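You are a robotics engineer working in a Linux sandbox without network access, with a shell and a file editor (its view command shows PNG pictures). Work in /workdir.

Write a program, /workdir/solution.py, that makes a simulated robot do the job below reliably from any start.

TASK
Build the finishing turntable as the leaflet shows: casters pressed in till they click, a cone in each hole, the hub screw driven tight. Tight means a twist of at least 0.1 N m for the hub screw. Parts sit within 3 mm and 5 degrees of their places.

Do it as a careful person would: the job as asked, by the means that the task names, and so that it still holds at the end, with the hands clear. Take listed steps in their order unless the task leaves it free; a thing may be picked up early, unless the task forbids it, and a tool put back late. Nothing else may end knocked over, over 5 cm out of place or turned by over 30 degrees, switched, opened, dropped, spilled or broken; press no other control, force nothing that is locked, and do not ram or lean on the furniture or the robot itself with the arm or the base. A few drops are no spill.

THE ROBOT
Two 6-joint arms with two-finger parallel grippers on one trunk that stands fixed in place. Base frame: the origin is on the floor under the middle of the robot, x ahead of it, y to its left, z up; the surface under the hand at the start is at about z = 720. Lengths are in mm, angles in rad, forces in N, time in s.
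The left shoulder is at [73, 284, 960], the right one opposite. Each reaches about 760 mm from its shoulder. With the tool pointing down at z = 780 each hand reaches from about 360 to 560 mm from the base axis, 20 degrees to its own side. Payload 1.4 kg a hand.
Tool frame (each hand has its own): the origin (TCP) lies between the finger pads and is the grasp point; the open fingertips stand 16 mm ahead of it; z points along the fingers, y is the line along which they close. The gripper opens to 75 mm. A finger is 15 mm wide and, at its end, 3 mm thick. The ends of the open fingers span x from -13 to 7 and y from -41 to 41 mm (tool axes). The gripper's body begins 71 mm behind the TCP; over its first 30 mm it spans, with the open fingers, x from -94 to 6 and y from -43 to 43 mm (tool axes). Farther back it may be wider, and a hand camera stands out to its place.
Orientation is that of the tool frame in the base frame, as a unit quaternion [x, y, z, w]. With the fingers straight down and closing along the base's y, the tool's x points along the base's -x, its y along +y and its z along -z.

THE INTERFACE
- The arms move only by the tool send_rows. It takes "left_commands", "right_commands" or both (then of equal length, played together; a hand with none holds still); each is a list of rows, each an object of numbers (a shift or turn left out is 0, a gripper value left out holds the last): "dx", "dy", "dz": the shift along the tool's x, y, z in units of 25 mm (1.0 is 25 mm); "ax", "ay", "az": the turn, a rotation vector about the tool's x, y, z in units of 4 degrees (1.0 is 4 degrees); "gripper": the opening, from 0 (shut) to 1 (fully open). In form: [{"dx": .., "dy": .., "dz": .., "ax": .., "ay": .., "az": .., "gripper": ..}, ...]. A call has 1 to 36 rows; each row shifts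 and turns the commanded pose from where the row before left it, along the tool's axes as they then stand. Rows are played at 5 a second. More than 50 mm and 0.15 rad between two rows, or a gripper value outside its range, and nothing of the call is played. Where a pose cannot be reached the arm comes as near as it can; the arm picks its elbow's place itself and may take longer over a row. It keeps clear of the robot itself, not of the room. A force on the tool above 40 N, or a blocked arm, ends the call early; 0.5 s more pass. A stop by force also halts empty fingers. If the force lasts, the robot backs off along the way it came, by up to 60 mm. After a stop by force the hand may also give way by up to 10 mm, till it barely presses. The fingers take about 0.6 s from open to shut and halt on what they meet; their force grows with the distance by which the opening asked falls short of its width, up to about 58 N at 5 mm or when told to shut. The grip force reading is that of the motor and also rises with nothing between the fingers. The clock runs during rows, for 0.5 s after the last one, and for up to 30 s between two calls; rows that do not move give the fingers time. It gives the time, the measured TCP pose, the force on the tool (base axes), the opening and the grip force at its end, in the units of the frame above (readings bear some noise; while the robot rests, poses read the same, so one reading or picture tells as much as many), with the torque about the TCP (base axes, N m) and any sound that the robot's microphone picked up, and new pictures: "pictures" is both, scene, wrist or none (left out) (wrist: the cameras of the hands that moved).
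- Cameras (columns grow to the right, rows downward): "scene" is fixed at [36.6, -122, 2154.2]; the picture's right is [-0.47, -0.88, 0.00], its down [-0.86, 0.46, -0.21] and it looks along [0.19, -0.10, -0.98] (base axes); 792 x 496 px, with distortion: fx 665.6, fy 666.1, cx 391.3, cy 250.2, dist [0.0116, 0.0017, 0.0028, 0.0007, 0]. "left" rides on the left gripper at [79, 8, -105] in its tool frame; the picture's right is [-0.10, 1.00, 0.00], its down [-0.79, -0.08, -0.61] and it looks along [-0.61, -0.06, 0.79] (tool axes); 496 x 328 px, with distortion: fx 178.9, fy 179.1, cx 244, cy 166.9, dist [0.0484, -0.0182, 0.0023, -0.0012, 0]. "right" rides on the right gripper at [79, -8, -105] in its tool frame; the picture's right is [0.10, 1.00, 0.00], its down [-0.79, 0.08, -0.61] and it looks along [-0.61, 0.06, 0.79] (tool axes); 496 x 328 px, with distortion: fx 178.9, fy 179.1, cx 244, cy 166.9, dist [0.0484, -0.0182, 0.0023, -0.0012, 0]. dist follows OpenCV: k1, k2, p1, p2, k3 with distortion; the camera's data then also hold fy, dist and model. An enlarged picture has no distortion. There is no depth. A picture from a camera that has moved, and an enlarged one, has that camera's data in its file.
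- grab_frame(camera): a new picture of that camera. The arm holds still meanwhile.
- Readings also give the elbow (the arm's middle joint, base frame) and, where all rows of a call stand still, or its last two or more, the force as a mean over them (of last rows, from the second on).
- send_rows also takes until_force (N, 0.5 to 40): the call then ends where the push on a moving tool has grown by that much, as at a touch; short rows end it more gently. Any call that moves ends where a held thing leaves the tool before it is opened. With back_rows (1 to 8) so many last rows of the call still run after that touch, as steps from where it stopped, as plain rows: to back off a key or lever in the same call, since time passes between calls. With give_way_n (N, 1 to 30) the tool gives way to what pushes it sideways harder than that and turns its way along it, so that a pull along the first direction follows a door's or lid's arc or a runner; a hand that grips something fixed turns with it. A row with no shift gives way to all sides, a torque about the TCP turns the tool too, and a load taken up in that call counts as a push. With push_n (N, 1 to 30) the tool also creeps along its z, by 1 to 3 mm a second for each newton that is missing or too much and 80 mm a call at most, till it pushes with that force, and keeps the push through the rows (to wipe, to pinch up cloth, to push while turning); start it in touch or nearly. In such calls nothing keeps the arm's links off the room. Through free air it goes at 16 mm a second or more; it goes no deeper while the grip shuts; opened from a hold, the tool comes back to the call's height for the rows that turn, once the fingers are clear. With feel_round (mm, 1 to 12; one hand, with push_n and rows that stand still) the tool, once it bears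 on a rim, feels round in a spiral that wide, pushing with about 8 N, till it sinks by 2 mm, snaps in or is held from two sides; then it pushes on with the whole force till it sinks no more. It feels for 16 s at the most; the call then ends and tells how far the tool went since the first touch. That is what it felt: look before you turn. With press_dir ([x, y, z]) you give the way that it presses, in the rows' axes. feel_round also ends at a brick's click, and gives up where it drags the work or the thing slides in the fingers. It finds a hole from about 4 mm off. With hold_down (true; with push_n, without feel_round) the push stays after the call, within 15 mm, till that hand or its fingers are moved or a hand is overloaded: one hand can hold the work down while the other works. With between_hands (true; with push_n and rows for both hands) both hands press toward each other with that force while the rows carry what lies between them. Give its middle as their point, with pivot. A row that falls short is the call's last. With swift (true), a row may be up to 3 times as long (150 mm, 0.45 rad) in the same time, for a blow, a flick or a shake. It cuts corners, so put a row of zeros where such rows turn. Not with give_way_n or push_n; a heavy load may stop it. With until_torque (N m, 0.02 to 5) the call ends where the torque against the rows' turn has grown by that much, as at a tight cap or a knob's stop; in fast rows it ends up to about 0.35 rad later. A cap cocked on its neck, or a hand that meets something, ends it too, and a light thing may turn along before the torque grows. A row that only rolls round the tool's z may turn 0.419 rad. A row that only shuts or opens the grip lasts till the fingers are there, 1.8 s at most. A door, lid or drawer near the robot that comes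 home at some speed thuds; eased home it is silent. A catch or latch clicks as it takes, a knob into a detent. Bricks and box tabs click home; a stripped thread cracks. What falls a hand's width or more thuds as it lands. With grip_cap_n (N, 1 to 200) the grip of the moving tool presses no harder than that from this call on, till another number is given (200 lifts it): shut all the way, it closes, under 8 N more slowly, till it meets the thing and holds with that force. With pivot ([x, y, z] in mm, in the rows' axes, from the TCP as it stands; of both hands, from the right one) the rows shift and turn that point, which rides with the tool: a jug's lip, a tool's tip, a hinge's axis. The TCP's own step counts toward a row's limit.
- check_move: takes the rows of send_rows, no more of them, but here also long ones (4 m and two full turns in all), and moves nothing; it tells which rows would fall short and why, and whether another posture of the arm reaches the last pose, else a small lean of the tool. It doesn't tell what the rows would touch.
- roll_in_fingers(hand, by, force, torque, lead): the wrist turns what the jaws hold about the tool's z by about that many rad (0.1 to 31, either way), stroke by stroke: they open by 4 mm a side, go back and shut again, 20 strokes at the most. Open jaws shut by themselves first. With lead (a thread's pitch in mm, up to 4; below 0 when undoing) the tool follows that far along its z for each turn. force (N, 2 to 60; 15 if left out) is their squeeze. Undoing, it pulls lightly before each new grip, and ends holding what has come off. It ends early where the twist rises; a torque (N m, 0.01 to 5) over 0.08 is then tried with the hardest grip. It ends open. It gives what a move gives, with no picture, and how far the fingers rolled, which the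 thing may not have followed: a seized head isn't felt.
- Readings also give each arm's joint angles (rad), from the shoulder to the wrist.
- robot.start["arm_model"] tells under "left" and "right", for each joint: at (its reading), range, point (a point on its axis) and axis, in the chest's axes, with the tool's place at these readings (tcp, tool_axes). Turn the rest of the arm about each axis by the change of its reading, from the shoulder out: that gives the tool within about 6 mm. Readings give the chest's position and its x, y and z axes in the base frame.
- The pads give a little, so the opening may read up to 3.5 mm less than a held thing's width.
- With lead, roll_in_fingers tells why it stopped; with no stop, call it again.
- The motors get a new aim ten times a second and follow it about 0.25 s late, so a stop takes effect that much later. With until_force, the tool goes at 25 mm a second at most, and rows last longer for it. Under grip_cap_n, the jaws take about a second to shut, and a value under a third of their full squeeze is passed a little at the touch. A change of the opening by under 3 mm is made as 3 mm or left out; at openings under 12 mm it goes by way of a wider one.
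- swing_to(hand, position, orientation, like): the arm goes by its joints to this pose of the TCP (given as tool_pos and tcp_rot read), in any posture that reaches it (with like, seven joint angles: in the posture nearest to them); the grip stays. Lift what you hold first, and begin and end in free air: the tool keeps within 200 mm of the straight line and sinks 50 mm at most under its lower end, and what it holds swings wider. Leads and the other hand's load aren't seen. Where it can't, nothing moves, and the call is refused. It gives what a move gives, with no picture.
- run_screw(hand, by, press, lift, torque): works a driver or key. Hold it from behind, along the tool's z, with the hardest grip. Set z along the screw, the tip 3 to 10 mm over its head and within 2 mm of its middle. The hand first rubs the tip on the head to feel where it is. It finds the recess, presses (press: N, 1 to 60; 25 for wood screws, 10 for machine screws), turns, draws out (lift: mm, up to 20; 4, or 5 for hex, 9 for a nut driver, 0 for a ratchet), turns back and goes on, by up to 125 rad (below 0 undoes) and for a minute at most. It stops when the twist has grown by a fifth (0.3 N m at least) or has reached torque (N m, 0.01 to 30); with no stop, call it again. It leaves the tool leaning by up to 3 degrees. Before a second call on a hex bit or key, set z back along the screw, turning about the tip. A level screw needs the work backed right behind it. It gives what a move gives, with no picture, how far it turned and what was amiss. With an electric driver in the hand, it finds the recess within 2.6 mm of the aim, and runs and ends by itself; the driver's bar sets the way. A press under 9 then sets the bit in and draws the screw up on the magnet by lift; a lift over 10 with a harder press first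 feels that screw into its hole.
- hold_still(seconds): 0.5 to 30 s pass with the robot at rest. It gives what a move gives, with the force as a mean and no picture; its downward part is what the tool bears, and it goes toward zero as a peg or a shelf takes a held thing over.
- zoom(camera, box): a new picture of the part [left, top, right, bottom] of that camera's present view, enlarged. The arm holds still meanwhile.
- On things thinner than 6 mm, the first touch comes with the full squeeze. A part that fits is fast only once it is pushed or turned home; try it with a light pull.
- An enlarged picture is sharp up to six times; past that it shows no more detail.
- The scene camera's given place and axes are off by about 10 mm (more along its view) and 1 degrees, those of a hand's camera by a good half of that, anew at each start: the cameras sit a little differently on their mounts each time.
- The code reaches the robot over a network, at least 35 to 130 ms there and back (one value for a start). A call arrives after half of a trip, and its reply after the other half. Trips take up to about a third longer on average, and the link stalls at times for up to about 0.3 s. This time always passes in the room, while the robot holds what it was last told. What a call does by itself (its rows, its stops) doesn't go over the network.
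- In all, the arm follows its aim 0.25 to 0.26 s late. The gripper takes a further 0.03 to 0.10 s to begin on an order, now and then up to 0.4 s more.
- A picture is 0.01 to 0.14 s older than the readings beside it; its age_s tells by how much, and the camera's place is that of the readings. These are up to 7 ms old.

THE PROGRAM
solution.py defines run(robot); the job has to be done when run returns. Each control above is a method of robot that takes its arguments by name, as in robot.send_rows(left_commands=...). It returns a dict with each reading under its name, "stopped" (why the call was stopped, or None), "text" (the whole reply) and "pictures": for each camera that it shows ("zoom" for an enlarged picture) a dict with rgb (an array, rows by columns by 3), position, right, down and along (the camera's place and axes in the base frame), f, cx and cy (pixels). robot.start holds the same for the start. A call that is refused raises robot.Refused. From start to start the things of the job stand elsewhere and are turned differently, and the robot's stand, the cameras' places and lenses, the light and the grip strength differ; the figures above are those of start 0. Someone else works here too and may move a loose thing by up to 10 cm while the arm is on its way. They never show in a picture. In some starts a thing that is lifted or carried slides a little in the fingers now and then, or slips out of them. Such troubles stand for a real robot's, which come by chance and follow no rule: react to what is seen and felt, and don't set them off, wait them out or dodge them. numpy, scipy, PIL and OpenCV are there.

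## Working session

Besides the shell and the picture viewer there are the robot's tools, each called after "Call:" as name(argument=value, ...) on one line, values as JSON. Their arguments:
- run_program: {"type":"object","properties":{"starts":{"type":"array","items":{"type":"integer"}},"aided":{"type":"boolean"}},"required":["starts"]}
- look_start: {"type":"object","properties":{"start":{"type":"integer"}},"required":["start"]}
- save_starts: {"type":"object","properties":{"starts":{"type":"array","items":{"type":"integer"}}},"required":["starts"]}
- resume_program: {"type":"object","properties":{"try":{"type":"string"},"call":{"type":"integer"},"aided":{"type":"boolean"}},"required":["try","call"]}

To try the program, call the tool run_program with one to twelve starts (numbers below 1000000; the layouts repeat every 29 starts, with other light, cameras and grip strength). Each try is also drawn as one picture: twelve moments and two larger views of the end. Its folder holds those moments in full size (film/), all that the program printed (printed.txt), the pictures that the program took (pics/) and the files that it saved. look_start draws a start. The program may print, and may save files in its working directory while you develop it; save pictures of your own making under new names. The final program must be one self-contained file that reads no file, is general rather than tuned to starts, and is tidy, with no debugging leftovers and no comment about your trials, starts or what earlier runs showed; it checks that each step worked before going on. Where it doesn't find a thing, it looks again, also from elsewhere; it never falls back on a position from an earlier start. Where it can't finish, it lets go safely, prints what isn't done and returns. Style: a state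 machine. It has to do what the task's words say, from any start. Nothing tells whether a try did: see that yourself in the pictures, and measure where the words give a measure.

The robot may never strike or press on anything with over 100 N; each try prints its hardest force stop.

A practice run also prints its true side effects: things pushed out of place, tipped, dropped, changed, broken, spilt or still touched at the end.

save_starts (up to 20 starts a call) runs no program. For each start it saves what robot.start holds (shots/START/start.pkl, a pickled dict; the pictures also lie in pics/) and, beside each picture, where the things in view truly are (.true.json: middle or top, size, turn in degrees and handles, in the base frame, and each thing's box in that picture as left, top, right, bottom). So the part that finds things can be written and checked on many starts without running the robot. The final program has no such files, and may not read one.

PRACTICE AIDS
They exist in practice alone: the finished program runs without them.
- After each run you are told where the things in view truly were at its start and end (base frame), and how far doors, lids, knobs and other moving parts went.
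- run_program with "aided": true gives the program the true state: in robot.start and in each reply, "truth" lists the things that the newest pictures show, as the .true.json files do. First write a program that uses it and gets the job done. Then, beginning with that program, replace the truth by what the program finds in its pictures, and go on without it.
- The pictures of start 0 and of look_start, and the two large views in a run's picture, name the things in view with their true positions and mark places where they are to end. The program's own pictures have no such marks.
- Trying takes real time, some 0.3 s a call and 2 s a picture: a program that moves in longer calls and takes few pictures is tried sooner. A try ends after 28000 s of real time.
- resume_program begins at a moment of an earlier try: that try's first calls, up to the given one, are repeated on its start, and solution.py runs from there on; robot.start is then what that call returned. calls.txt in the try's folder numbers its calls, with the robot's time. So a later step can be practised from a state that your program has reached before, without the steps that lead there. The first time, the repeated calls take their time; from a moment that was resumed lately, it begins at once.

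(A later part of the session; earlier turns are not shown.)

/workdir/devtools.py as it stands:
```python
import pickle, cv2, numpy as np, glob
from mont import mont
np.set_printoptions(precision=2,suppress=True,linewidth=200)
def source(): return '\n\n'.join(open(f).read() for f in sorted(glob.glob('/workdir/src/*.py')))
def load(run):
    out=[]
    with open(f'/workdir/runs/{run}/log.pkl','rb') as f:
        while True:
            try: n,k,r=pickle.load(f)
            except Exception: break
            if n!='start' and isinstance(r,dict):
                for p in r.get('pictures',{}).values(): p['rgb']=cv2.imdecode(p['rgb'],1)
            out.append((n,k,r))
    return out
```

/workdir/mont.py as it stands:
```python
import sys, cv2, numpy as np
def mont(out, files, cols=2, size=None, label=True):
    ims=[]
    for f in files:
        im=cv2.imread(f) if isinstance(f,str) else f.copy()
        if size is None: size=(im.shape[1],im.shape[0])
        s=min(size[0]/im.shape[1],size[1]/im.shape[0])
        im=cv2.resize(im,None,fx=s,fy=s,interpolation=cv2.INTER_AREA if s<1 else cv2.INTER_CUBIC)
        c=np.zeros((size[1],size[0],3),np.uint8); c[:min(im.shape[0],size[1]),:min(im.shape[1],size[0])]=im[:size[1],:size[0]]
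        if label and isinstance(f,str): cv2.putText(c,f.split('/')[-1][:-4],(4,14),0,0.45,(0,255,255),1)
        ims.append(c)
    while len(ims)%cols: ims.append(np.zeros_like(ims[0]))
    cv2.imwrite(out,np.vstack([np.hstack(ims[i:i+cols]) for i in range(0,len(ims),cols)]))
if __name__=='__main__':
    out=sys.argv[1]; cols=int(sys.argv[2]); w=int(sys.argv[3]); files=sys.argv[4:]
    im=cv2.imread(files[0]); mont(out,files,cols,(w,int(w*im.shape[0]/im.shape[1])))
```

Call:
run_program(starts=[0,2,4,9,11,13,14,17,18,22,25,26], aided=true)

```text
start 0: the program ran to its end; ended at 38 s after 48 calls; force stops 0; side effects: none; picture: runs/009_start0/film.png
truly, at the start (base frame, mm): turntable base middle [307.0, -278.0, 753.0], turned -97.0 degrees; bronze sleeve middle [296.0, -105.0, 743.0], turned -159.0 degrees; turntable platter middle [468.0, 76.0, 734.0], turned 76.0 degrees; hub washer middle [234.0, -39.0, 724.0], turned 177.0 degrees; painting cone middle [497.0, -128.0, 743.0], turned -64.0 degrees; painting cone middle [590.0, -493.0, 730.0], turned 121.0 degrees; painting cone middle [595.0, -528.0, 743.0], turned 140.0 degrees; painting cone middle [568.0, -197.0, 743.0], turned 105.0 degrees; painting cone middle [507.0, -596.0, 743.0], turned 40.0 degrees; painting cone middle [340.0, -625.0, 743.0], turned 41.0 degrees; ball caster middle [307.0, -571.0, 732.0], turned -16.0 degrees; ball caster middle [412.0, -153.0, 732.0], turned 96.0 degrees; ball caster middle [458.0, -255.0, 732.0], turned 107.0 degrees; ball caster middle [445.0, -327.0, 732.0], turned 103.0 degrees; ball caster middle [499.0, -281.0, 732.0], turned 5.0 degrees; ball caster middle [227.0, -523.0, 732.0], turned -143.0 degrees
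truly, at the end (base frame, mm): turntable base middle [307.0, -278.0, 753.0], turned -97.0 degrees; bronze sleeve middle [296.0, -105.0, 743.0], turned -159.0 degrees; turntable platter middle [468.0, 76.0, 734.0], turned 76.0 degrees; hub washer middle [234.0, -39.0, 724.0], turned 177.0 degrees; painting cone middle [497.0, -128.0, 743.0], turned -64.0 degrees; painting cone middle [590.0, -493.0, 730.0], turned 121.0 degrees; painting cone middle [595.0, -528.0, 743.0], turned 140.0 degrees; painting cone middle [568.0, -197.0, 743.0], turned 105.0 degrees; painting cone middle [507.0, -596.0, 743.0], turned 40.0 degrees; painting cone middle [340.0, -625.0, 743.0], turned 41.0 degrees; ball caster middle [307.0, -571.0, 732.0], turned -16.0 degrees; ball caster middle [412.0, -153.0, 732.0], turned 96.0 degrees; ball caster middle [458.0, -255.0, 732.0], turned 107.0 degrees; ball caster middle [445.0, -327.0, 732.0], turned 103.0 degrees; ball caster middle [499.0, -281.0, 732.0], turned 5.0 degrees; ball caster middle [227.0, -523.0, 732.0], turned -143.0 degrees

start 2: the program ran to its end; ended at 46 s after 52 calls; force stops 0; side effects: none; picture: runs/009_start2/film.png
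truly, at the start (base frame, mm): turntable base middle [455.0, 69.0, 753.0], turned -91.0 degrees; bronze sleeve middle [337.0, 405.0, 729.0], turned -70.0 degrees; turntable platter middle [505.0, 361.0, 734.0], turned 43.0 degrees; hub washer middle [282.0, 163.0, 724.0], turned 170.0 degrees; painting cone middle [603.0, 4.0, 743.0], turned -29.0 degrees; painting cone middle [299.0, -59.0, 743.0], turned 72.0 degrees; painting cone middle [238.0, -130.0, 743.0], turned 19.0 degrees; painting cone middle [493.0, -52.0, 743.0], turned 25.0 degrees; painting cone middle [595.0, 166.0, 743.0], turned 93.0 degrees; painting cone middle [520.0, -292.0, 743.0], turned 166.0 degrees; ball caster middle [350.0, -354.0, 732.0], turned -135.0 degrees; ball caster middle [392.0, -78.0, 732.0], turned 44.0 degrees; ball caster middle [608.0, -196.0, 732.0], turned -18.0 degrees; ball caster middle [668.0, -162.0, 732.0], turned -30.0 degrees; ball caster middle [293.0, 85.0, 732.0], turned -100.0 degrees; ball caster middle [228.0, -42.0, 732.0], turned 110.0 degrees
truly, at the end (base frame, mm): turntable base middle [455.0, 69.0, 753.0], turned -91.0 degrees; bronze sleeve middle [337.0, 405.0, 729.0], turned -70.0 degrees; turntable platter middle [505.0, 361.0, 734.0], turned 43.0 degrees; hub washer middle [282.0, 163.0, 724.0], turned 170.0 degrees; painting cone middle [603.0, 4.0, 743.0], turned -29.0 degrees; painting cone middle [299.0, -59.0, 743.0], turned 72.0 degrees; painting cone middle [238.0, -130.0, 743.0], turned 19.0 degrees; painting cone middle [493.0, -52.0, 743.0], turned 25.0 degrees; painting cone middle [595.0, 166.0, 743.0], turned 93.0 degrees; painting cone middle [520.0, -292.0, 743.0], turned 166.0 degrees; ball caster middle [350.0, -354.0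, 732.0], turned -135.0 degrees; ball caster middle [392.0, -78.0, 732.0], turned 44.0 degrees; ball caster middle [608.0, -196.0, 732.0], turned -18.0 degrees; ball caster middle [668.0, -162.0, 732.0], turned -30.0 degrees; ball caster middle [293.0, 85.0, 732.0], turned -100.0 degrees; ball caster middle [228.0, -42.0, 732.0], turned 110.0 degrees

start 4: the program ran to its end; ended at 42 s after 52 calls; force stops 0; side effects: none; picture: runs/009_start4/film.png
truly, at the start (base frame, mm): turntable base middle [539.0, -131.0, 753.0], turned 88.0 degrees; bronze sleeve middle [320.0, 202.0, 743.0], turned 74.0 degrees; turntable platter middle [566.0, 181.0, 734.0], turned 65.0 degrees; hub washer middle [302.0, -182.0, 724.0], turned -29.0 degrees; painting cone middle [450.0, -520.0, 743.0], turned -2.0 degrees; painting cone middle [440.0, -445.0, 743.0], turned -20.0 degrees; painting cone middle [658.0, -504.0, 743.0], turned 15.0 degrees; painting cone middle [304.0, -245.0, 743.0], turned -112.0 degrees; painting cone middle [489.0, -240.0, 740.0], turned 111.0 degrees; painting cone middle [598.0, -342.0, 740.0], turned 96.0 degrees; ball caster middle [411.0, -238.0, 732.0], turned -70.0 degrees; ball caster middle [418.0, -185.0, 732.0], turned -138.0 degrees; ball caster middle [544.0, -471.0, 732.0], turned -149.0 degrees; ball caster middle [327.0, -506.0, 732.0], turned -64.0 degrees; ball caster middle [342.0, -112.0, 732.0], turned -119.0 degrees; ball caster middle [293.0, -434.0, 732.0], turned -69.0 degrees
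truly, at the end (base frame, mm): turntable base middle [539.0, -131.0, 753.0], turned 88.0 degrees; bronze sleeve middle [320.0, 202.0, 743.0], turned 74.0 degrees; turntable platter middle [566.0, 181.0, 734.0], turned 65.0 degrees; hub washer middle [302.0, -182.0, 724.0], turned -29.0 degrees; painting cone middle [450.0, -520.0, 743.0], turned -2.0 degrees; painting cone middle [440.0, -445.0, 743.0], turned -20.0 degrees; painting cone middle [658.0, -504.0, 743.0], turned 15.0 degrees; painting cone middle [304.0, -245.0, 743.0], turned -112.0 degrees; painting cone middle [489.0, -240.0, 740.0], turned 111.0 degrees; painting cone middle [598.0, -342.0, 740.0], turned 96.0 degrees; ball caster middle [411.0, -238.0, 732.0], turned -70.0 degrees; ball caster middle [418.0, -185.0, 732.0], turned -138.0 degrees; ball caster middle [544.0, -471.0, 732.0], turned -149.0 degrees; ball caster middle [327.0, -506.0, 732.0], turned -64.0 degrees; ball caster middle [342.0, -112.0, 732.0], turned -119.0 degrees; ball caster middle [293.0, -434.0, 732.0], turned -69.0 degrees

start 9: the program ran to its end; ended at 44 s after 52 calls; force stops 0; side effects: none; picture: runs/009_start9/film.png
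truly, at the start (base frame, mm): turntable base middle [541.0, -92.0, 753.0], turned -101.0 degrees; bronze sleeve middle [412.0, 231.0, 743.0], turned 57.0 degrees; turntable platter middle [556.0, 165.0, 734.0], turned -86.0 degrees; hub washer middle [373.0, -76.0, 724.0], turned 78.0 degrees; painting cone middle [533.0, -212.0, 730.0], turned 151.0 degrees; painting cone middle [331.0, -332.0, 743.0], turned -64.0 degrees; painting cone middle [333.0, -223.0, 743.0], turned 178.0 degrees; painting cone middle [604.0, -497.0, 730.0], turned -15.0 degrees; painting cone middle [597.0, -250.0, 743.0], turned 121.0 degrees; painting cone middle [399.0, -208.0, 743.0], turned 42.0 degrees; ball caster middle [341.0, -278.0, 731.0], turned 105.0 degrees; ball caster middle [494.0, -331.0, 732.0], turned -40.0 degrees; ball caster middle [437.0, -490.0, 732.0], turned -170.0 degrees; ball caster middle [367.0, -128.0, 732.0], turned -153.0 degrees; ball caster middle [482.0, -261.0, 732.0], turned -141.0 degrees; ball caster middle [482.0, -418.0, 732.0], turned -167.0 degrees
truly, at the end (base frame, mm): turntable base middle [541.0, -92.0, 753.0], turned -101.0 degrees; bronze sleeve middle [412.0, 231.0, 743.0], turned 57.0 degrees; turntable platter middle [556.0, 165.0, 734.0], turned -86.0 degrees; hub washer middle [373.0, -76.0, 724.0], turned 78.0 degrees; painting cone middle [533.0, -212.0, 730.0], turned 151.0 degrees; painting cone middle [331.0, -332.0, 743.0], turned -64.0 degrees; painting cone middle [333.0, -223.0, 743.0], turned 178.0 degrees; painting cone middle [604.0, -497.0, 730.0], turned -15.0 degrees; painting cone middle [597.0, -250.0, 743.0], turned 121.0 degrees; painting cone middle [399.0, -208.0, 743.0], turned 42.0 degrees; ball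 caster middle [341.0, -278.0, 731.0], turned 105.0 degrees; ball caster middle [494.0, -331.0, 732.0], turned -40.0 degrees; ball caster middle [437.0, -490.0, 732.0], turned -170.0 degrees; ball caster middle [367.0, -128.0, 732.0], turned -153.0 degrees; ball caster middle [482.0, -261.0, 732.0], turned -141.0 degrees; ball caster middle [482.0, -418.0, 732.0], turned -167.0 degrees

start 11: the program ran to its end; ended at 46 s after 52 calls; force stops 0; side effects: none; picture: runs/009_start11/film.png
truly, at the start (base frame, mm): turntable base middle [518.0, 102.0, 753.0], turned -179.0 degrees; bronze sleeve middle [250.0, 181.0, 743.0], turned -91.0 degrees; turntable platter middle [438.0, 353.0, 734.0], turned -50.0 degrees; hub washer middle [254.0, 380.0, 735.0], turned -127.0 degrees; painting cone middle [307.0, 84.0, 743.0], turned -165.0 degrees; painting cone middle [390.0, 113.0, 743.0], turned 27.0 degrees; painting cone middle [381.0, -5.0, 743.0], turned -177.0 degrees; painting cone middle [406.0, -326.0, 743.0], turned 118.0 degrees; painting cone middle [492.0, -261.0, 743.0], turned -24.0 degrees; painting cone middle [396.0, -144.0, 743.0], turned -22.0 degrees; ball caster middle [438.0, -33.0, 732.0], turned -40.0 degrees; ball caster middle [343.0, -289.0, 732.0], turned -66.0 degrees; ball caster middle [363.0, 181.0, 732.0], turned -22.0 degrees; ball caster middle [241.0, 37.0, 732.0], turned -123.0 degrees; ball caster middle [571.0, -247.0, 732.0], turned -123.0 degrees; ball caster middle [247.0, -297.0, 732.0], turned 132.0 degrees
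truly, at the end (base frame, mm): turntable base middle [518.0, 102.0, 753.0], turned -179.0 degrees; bronze sleeve middle [250.0, 181.0, 743.0], turned -91.0 degrees; turntable platter middle [438.0, 353.0, 734.0], turned -50.0 degrees; hub washer middle [254.0, 380.0, 735.0], turned -127.0 degrees; painting cone middle [307.0, 84.0, 743.0], turned -165.0 degrees; painting cone middle [390.0, 113.0, 743.0], turned 27.0 degrees; painting cone middle [381.0, -5.0, 743.0], turned -177.0 degrees; painting cone middle [406.0, -326.0, 743.0], turned 118.0 degrees; painting cone middle [492.0, -261.0, 743.0], turned -24.0 degrees; painting cone middle [396.0, -144.0, 743.0], turned -22.0 degrees; ball caster middle [438.0, -33.0, 732.0], turned -40.0 degrees; ball caster middle [343.0, -289.0, 732.0], turned -66.0 degrees; ball caster middle [363.0, 181.0, 732.0], turned -22.0 degrees; ball caster middle [241.0, 37.0, 732.0], turned -123.0 degrees; ball caster middle [571.0, -247.0, 732.0], turned -123.0 degrees; ball caster middle [247.0, -297.0, 732.0], turned 132.0 degrees

start 13: the program ran to its end; ended at 45 s after 52 calls; force stops 0; side effects: none; picture: runs/009_start13/film.png
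truly, at the start (base frame, mm): turntable base middle [461.0, 88.0, 753.0], turned -97.0 degrees; bronze sleeve middle [430.0, 239.0, 743.0], turned 73.0 degrees; turntable platter middle [478.0, 383.0, 734.0], turned 99.0 degrees; hub washer middle [328.0, 138.0, 724.0], turned -77.0 degrees; painting cone middle [243.0, -191.0, 743.0], turned -33.0 degrees; painting cone middle [319.0, 41.0, 743.0], turned -171.0 degrees; painting cone middle [283.0, -279.0, 743.0], turned -130.0 degrees; painting cone middle [490.0, -24.0, 730.0], turned 177.0 degrees; painting cone middle [441.0, -292.0, 743.0], turned 22.0 degrees; painting cone middle [354.0, -37.0, 743.0], turned 93.0 degrees; ball caster middle [515.0, -313.0, 732.0], turned 101.0 degrees; ball caster middle [291.0, -35.0, 732.0], turned -116.0 degrees; ball caster middle [250.0, -91.0, 732.0], turned 62.0 degrees; ball caster middle [588.0, 47.0, 732.0], turned 16.0 degrees; ball caster middle [373.0, -269.0, 732.0], turned 48.0 degrees; ball caster middle [248.0, 79.0, 732.0], turned -54.0 degrees
truly, at the end (base frame, mm): turntable base middle [461.0, 88.0, 753.0], turned -97.0 degrees; bronze sleeve middle [430.0, 239.0, 743.0], turned 73.0 degrees; turntable platter middle [478.0, 383.0, 734.0], turned 99.0 degrees; hub washer middle [328.0, 138.0, 724.0], turned -77.0 degrees; painting cone middle [243.0, -191.0, 743.0], turned -33.0 degrees; painting cone middle [319.0, 41.0, 743.0], turned -171.0 degrees; painting cone middle [283.0, -279.0, 743.0], turned -130.0 degrees; painting cone middle [490.0, -24.0, 730.0], turned 177.0 degrees; painting cone middle [441.0, -292.0, 743.0], turned 22.0 degrees; painting cone middle [354.0, -37.0, 743.0], turned 93.0 degrees; ball caster middle [515.0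, -313.0, 732.0], turned 101.0 degrees; ball caster middle [291.0, -35.0, 732.0], turned -116.0 degrees; ball caster middle [250.0, -91.0, 732.0], turned 62.0 degrees; ball caster middle [588.0, 47.0, 732.0], turned 16.0 degrees; ball caster middle [373.0, -269.0, 732.0], turned 48.0 degrees; ball caster middle [248.0, 79.0, 732.0], turned -54.0 degrees

start 14: the program ran to its end; ended at 43 s after 52 calls; force stops 0; side effects: none; picture: runs/009_start14/film.png
truly, at the start (base frame, mm): turntable base middle [447.0, 30.0, 753.0], turned -90.0 degrees; bronze sleeve middle [513.0, 211.0, 743.0], turned -127.0 degrees; turntable platter middle [446.0, 354.0, 734.0], turned 95.0 degrees; hub washer middle [323.0, 44.0, 724.0], turned -68.0 degrees; painting cone middle [462.0, 187.0, 743.0], turned -107.0 degrees; painting cone middle [387.0, -143.0, 743.0], turned 21.0 degrees; painting cone middle [593.0, -23.0, 743.0], turned 74.0 degrees; painting cone middle [367.0, -340.0, 743.0], turned 162.0 degrees; painting cone middle [571.0, -261.0, 743.0], turned 155.0 degrees; painting cone middle [382.0, -88.0, 743.0], turned -25.0 degrees; ball caster middle [242.0, -220.0, 731.0], turned -66.0 degrees; ball caster middle [682.0, -217.0, 732.0], turned 118.0 degrees; ball caster middle [317.0, -324.0, 732.0], turned -64.0 degrees; ball caster middle [272.0, 13.0, 732.0], turned 168.0 degrees; ball caster middle [402.0, -241.0, 732.0], turned 99.0 degrees; ball caster middle [296.0, -74.0, 732.0], turned -173.0 degrees
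truly, at the end (base frame, mm): turntable base middle [447.0, 30.0, 753.0], turned -90.0 degrees; bronze sleeve middle [513.0, 211.0, 743.0], turned -127.0 degrees; turntable platter middle [446.0, 354.0, 734.0], turned 95.0 degrees; hub washer middle [323.0, 44.0, 724.0], turned -68.0 degrees; painting cone middle [462.0, 187.0, 743.0], turned -107.0 degrees; painting cone middle [387.0, -143.0, 743.0], turned 21.0 degrees; painting cone middle [593.0, -23.0, 743.0], turned 74.0 degrees; painting cone middle [367.0, -340.0, 743.0], turned 162.0 degrees; painting cone middle [571.0, -261.0, 743.0], turned 155.0 degrees; painting cone middle [382.0, -88.0, 743.0], turned -25.0 degrees; ball caster middle [242.0, -220.0, 731.0], turned -66.0 degrees; ball caster middle [682.0, -217.0, 732.0], turned 118.0 degrees; ball caster middle [317.0, -324.0, 732.0], turned -64.0 degrees; ball caster middle [272.0, 13.0, 732.0], turned 168.0 degrees; ball caster middle [402.0, -241.0, 732.0], turned 99.0 degrees; ball caster middle [296.0, -74.0, 732.0], turned -173.0 degrees

start 17: the program ran to its end; ended at 46 s after 52 calls; force stops 0; side effects: none; picture: runs/009_start17/film.png
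truly, at the start (base frame, mm): turntable base middle [440.0, -305.0, 753.0], turned -88.0 degrees; bronze sleeve middle [226.0, -106.0, 743.0], turned -77.0 degrees; turntable platter middle [483.0, -27.0, 734.0], turned -111.0 degrees; hub washer middle [236.0, -18.0, 724.0], turned -32.0 degrees; painting cone middle [637.0, -608.0, 743.0], turned -16.0 degrees; painting cone middle [211.0, -555.0, 730.0], turned -82.0 degrees; painting cone middle [612.0, -672.0, 743.0], turned -37.0 degrees; painting cone middle [346.0, -679.0, 743.0], turned 176.0 degrees; painting cone middle [427.0, -691.0, 743.0], turned -29.0 degrees; painting cone middle [305.0, -433.0, 743.0], turned 91.0 degrees; ball caster middle [519.0, -452.0, 732.0], turned 90.0 degrees; ball caster middle [303.0, -239.0, 732.0], turned 15.0 degrees; ball caster middle [275.0, -669.0, 732.0], turned -130.0 degrees; ball caster middle [258.0, -381.0, 732.0], turned -157.0 degrees; ball caster middle [390.0, -606.0, 732.0], turned 92.0 degrees; ball caster middle [380.0, -435.0, 732.0], turned -162.0 degrees
truly, at the end (base frame, mm): turntable base middle [440.0, -305.0, 753.0], turned -88.0 degrees; bronze sleeve middle [226.0, -106.0, 743.0], turned -77.0 degrees; turntable platter middle [483.0, -27.0, 734.0], turned -111.0 degrees; hub washer middle [236.0, -18.0, 724.0], turned -32.0 degrees; painting cone middle [637.0, -608.0, 743.0], turned -16.0 degrees; painting cone middle [211.0, -555.0, 730.0], turned -82.0 degrees; painting cone middle [612.0, -672.0, 743.0], turned -37.0 degrees; painting cone middle [346.0, -679.0, 743.0], turned 176.0 degrees; painting cone middle [427.0, -691.0, 743.0], turned -29.0 degrees; painting cone middle [305.0, -433.0, 743.0], turned 91.0 degrees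; ball caster middle [519.0, -452.0, 732.0], turned 90.0 degrees; ball caster middle [303.0, -239.0, 732.0], turned 15.0 degrees; ball caster middle [275.0, -669.0, 732.0], turned -130.0 degrees; ball caster middle [258.0, -381.0, 732.0], turned -157.0 degrees; ball caster middle [390.0, -606.0, 732.0], turned 92.0 degrees; ball caster middle [380.0, -435.0, 732.0], turned -162.0 degrees

start 18: the program ran to its end; ended at 43 s after 52 calls; force stops 0; side effects: none; picture: runs/009_start18/film.png
truly, at the start (base frame, mm): turntable base middle [507.0, -53.0, 753.0], turned -92.0 degrees; bronze sleeve middle [395.0, 201.0, 729.0], turned 84.0 degrees; turntable platter middle [535.0, 187.0, 734.0], turned -109.0 degrees; hub washer middle [287.0, 117.0, 724.0], turned 121.0 degrees; painting cone middle [328.0, 7.0, 743.0], turned 135.0 degrees; painting cone middle [291.0, -81.0, 743.0], turned 93.0 degrees; painting cone middle [427.0, -189.0, 743.0], turned 95.0 degrees; painting cone middle [310.0, -160.0, 743.0], turned -22.0 degrees; painting cone middle [560.0, -194.0, 743.0], turned -148.0 degrees; painting cone middle [638.0, -164.0, 743.0], turned -57.0 degrees; ball caster middle [282.0, -219.0, 732.0], turned 82.0 degrees; ball caster middle [683.0, -348.0, 732.0], turned 84.0 degrees; ball caster middle [523.0, -425.0, 732.0], turned -23.0 degrees; ball caster middle [456.0, -465.0, 732.0], turned -70.0 degrees; ball caster middle [366.0, -93.0, 732.0], turned -126.0 degrees; ball caster middle [368.0, -434.0, 732.0], turned -33.0 degrees
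truly, at the end (base frame, mm): turntable base middle [507.0, -53.0, 753.0], turned -92.0 degrees; bronze sleeve middle [395.0, 201.0, 729.0], turned 84.0 degrees; turntable platter middle [535.0, 187.0, 734.0], turned -109.0 degrees; hub washer middle [287.0, 117.0, 724.0], turned 121.0 degrees; painting cone middle [328.0, 7.0, 743.0], turned 135.0 degrees; painting cone middle [291.0, -81.0, 743.0], turned 93.0 degrees; painting cone middle [427.0, -189.0, 743.0], turned 95.0 degrees; painting cone middle [310.0, -160.0, 743.0], turned -22.0 degrees; painting cone middle [560.0, -194.0, 743.0], turned -148.0 degrees; painting cone middle [638.0, -164.0, 743.0], turned -57.0 degrees; ball caster middle [282.0, -219.0, 732.0], turned 82.0 degrees; ball caster middle [683.0, -348.0, 732.0], turned 84.0 degrees; ball caster middle [523.0, -425.0, 732.0], turned -23.0 degrees; ball caster middle [456.0, -465.0, 732.0], turned -70.0 degrees; ball caster middle [366.0, -93.0, 732.0], turned -126.0 degrees; ball caster middle [368.0, -434.0, 732.0], turned -33.0 degrees

start 22: the program ran to its end; ended at 47 s after 52 calls; force stops 0; side effects: none; picture: runs/009_start22/film.png
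truly, at the start (base frame, mm): turntable base middle [476.0, 87.0, 753.0], turned -90.0 degrees; bronze sleeve middle [408.0, 219.0, 743.0], turned -39.0 degrees; turntable platter middle [452.0, 391.0, 734.0], turned 6.0 degrees; hub washer middle [266.0, 225.0, 742.0], turned 8.0 degrees; painting cone middle [327.0, 100.0, 743.0], turned -114.0 degrees; painting cone middle [280.0, -300.0, 743.0], turned 55.0 degrees; painting cone middle [392.0, -326.0, 743.0], turned -106.0 degrees; painting cone middle [545.0, -42.0, 743.0], turned 38.0 degrees; painting cone middle [605.0, -290.0, 743.0], turned 168.0 degrees; painting cone middle [275.0, 28.0, 743.0], turned -168.0 degrees; ball caster middle [257.0, -32.0, 732.0], turned 113.0 degrees; ball caster middle [411.0, -47.0, 732.0], turned -164.0 degrees; ball caster middle [675.0, -178.0, 732.0], turned -71.0 degrees; ball caster middle [612.0, 7.0, 732.0], turned 101.0 degrees; ball caster middle [278.0, 79.0, 732.0], turned 82.0 degrees; ball caster middle [375.0, -175.0, 732.0], turned 179.0 degrees
truly, at the end (base frame, mm): turntable base middle [476.0, 87.0, 753.0], turned -90.0 degrees; bronze sleeve middle [408.0, 219.0, 743.0], turned -39.0 degrees; turntable platter middle [452.0, 391.0, 734.0], turned 6.0 degrees; hub washer middle [266.0, 225.0, 742.0], turned 8.0 degrees; painting cone middle [327.0, 100.0, 743.0], turned -114.0 degrees; painting cone middle [280.0, -300.0, 743.0], turned 55.0 degrees; painting cone middle [392.0, -326.0, 743.0], turned -106.0 degrees; painting cone middle [545.0, -42.0, 743.0], turned 38.0 degrees; painting cone middle [605.0, -290.0, 743.0], turned 168.0 degrees; painting cone middle [275.0, 28.0, 743.0], turned -168.0 degrees; ball caster middle [257.0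, -32.0, 732.0], turned 113.0 degrees; ball caster middle [411.0, -47.0, 732.0], turned -164.0 degrees; ball caster middle [612.0, 7.0, 732.0], turned 101.0 degrees; ball caster middle [278.0, 79.0, 732.0], turned 82.0 degrees; ball caster middle [375.0, -175.0, 732.0], turned 179.0 degrees; hub screw middle [394.0, -123.0, 724.0], turned -145.0 degrees

start 25: the program ran to its end; ended at 43 s after 52 calls; force stops 0; side effects: none; picture: runs/009_start25/film.png
truly, at the start (base frame, mm): turntable base middle [425.0, -241.0, 753.0], turned 179.0 degrees; bronze sleeve middle [289.0, -134.0, 743.0], turned -158.0 degrees; turntable platter middle [500.0, 38.0, 734.0], turned -128.0 degrees; hub washer middle [230.0, 24.0, 724.0], turned 45.0 degrees; painting cone middle [418.0, -615.0, 743.0], turned 113.0 degrees; painting cone middle [347.0, -600.0, 743.0], turned -30.0 degrees; painting cone middle [666.0, -548.0, 743.0], turned -45.0 degrees; painting cone middle [248.0, -245.0, 743.0], turned 15.0 degrees; painting cone middle [384.0, -456.0, 743.0], turned -88.0 degrees; painting cone middle [503.0, -343.0, 739.0], turned 166.0 degrees; ball caster middle [464.0, -619.0, 732.0], turned 9.0 degrees; ball caster middle [232.0, -421.0, 732.0], turned 162.0 degrees; ball caster middle [564.0, -636.0, 732.0], turned -68.0 degrees; ball caster middle [417.0, -565.0, 732.0], turned -84.0 degrees; ball caster middle [599.0, -309.0, 732.0], turned -101.0 degrees; ball caster middle [298.0, -323.0, 732.0], turned -63.0 degrees
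truly, at the end (base frame, mm): turntable base middle [425.0, -241.0, 753.0], turned 179.0 degrees; bronze sleeve middle [289.0, -134.0, 743.0], turned -158.0 degrees; turntable platter middle [500.0, 38.0, 734.0], turned -128.0 degrees; hub washer middle [230.0, 24.0, 724.0], turned 45.0 degrees; painting cone middle [418.0, -615.0, 743.0], turned 113.0 degrees; painting cone middle [347.0, -600.0, 743.0], turned -30.0 degrees; painting cone middle [666.0, -548.0, 743.0], turned -45.0 degrees; painting cone middle [248.0, -245.0, 743.0], turned 15.0 degrees; painting cone middle [384.0, -456.0, 743.0], turned -88.0 degrees; painting cone middle [503.0, -343.0, 739.0], turned 166.0 degrees; ball caster middle [464.0, -619.0, 732.0], turned 9.0 degrees; ball caster middle [232.0, -421.0, 732.0], turned 162.0 degrees; ball caster middle [564.0, -636.0, 732.0], turned -68.0 degrees; ball caster middle [417.0, -565.0, 732.0], turned -84.0 degrees; ball caster middle [599.0, -309.0, 732.0], turned -101.0 degrees; ball caster middle [298.0, -323.0, 732.0], turned -63.0 degrees

start 26: the program ran to its end; ended at 45 s after 52 calls; force stops 0; side effects: none; picture: runs/009_start26/film.png
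truly, at the start (base frame, mm): turntable base middle [496.0, 93.0, 753.0], turned 94.0 degrees; bronze sleeve middle [236.0, 265.0, 743.0], turned 173.0 degrees; turntable platter middle [483.0, 401.0, 734.0], turned 179.0 degrees; hub washer middle [294.0, 259.0, 742.0], turned -88.0 degrees; painting cone middle [352.0, -298.0, 743.0], turned -152.0 degrees; painting cone middle [330.0, -21.0, 730.0], turned 67.0 degrees; painting cone middle [288.0, 75.0, 743.0], turned -44.0 degrees; painting cone middle [506.0, -215.0, 753.0], turned -138.0 degrees; painting cone middle [282.0, 10.0, 743.0], turned 40.0 degrees; painting cone middle [638.0, -261.0, 743.0], turned 64.0 degrees; ball caster middle [507.0, -299.0, 732.0], turned -152.0 degrees; ball caster middle [686.0, -172.0, 732.0], turned 8.0 degrees; ball caster middle [393.0, -172.0, 732.0], turned -75.0 degrees; ball caster middle [332.0, 129.0, 732.0], turned -135.0 degrees; ball caster middle [387.0, -78.0, 732.0], turned 104.0 degrees; ball caster middle [279.0, -53.0, 732.0], turned -156.0 degrees
truly, at the end (base frame, mm): turntable base middle [496.0, 93.0, 753.0], turned 94.0 degrees; bronze sleeve middle [236.0, 265.0, 743.0], turned 173.0 degrees; turntable platter middle [483.0, 401.0, 734.0], turned 179.0 degrees; hub washer middle [294.0, 259.0, 742.0], turned -88.0 degrees; painting cone middle [352.0, -298.0, 743.0], turned -152.0 degrees; painting cone middle [330.0, -21.0, 730.0], turned 67.0 degrees; painting cone middle [288.0, 75.0, 743.0], turned -44.0 degrees; painting cone middle [506.0, -215.0, 753.0], turned -138.0 degrees; painting cone middle [282.0, 10.0, 743.0], turned 40.0 degrees; painting cone middle [638.0, -261.0, 743.0], turned 64.0 degrees; ball caster middle [507.0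, -299.0, 732.0], turned -152.0 degrees; ball caster middle [686.0, -172.0, 732.0], turned 8.0 degrees; ball caster middle [393.0, -172.0, 732.0], turned -75.0 degrees; ball caster middle [332.0, 129.0, 732.0], turned -135.0 degrees; ball caster middle [387.0, -78.0, 732.0], turned 104.0 degrees; ball caster middle [279.0, -53.0, 732.0], turned -156.0 degrees
```

```bash
cd /workdir; cat runs/009*/out.txt; python3 - <<'E'
from devtools import *
L=load('009_start9')
mont('view/a.png',[r['pictures']['zoom']['rgb'][:,:,::-1] for n,k,r in L if n=='zoom'],4,(400,262))
E
```

```text
REFUSED swing_to it found no way there; nothing moved
Traceback (most recent call last):
  File "solution.py", line 175, in run
    try: go(robot)
         ~~^^^^^^^
  File "solution.py", line 198, in go
    swing(h,T,g); robot.zoom(camera=h,box=[129,70,359,220])
    ~~~~~^^^^^^^
  File "solution.py", line 180, in swing
    robot.swing_to(hand=h,position=place(T).tolist(),orientation=Rotation.from_matrix(T[:3,:3]).as_quat().tolist(),like=[q[0],q[1],0,*q[2:]])
    ~~~~~~~~~~~~~~^^^^^^^^^^^^^^^^^^^^^^^^^^^^^^^^^^^^^^^^^^^^^^^^^^^^^^^^^^^^^^^^^^^^^^^^^^^^^^^^^^^^^^^^^^^^^^^^^^^^^^^^^^^^^^^^^^^^^^^^^^^
  File "solution.py", line 162, in call
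    try: r = fn(**k)
             ~~^^^^^
Refused: it found no way there; nothing moved
```

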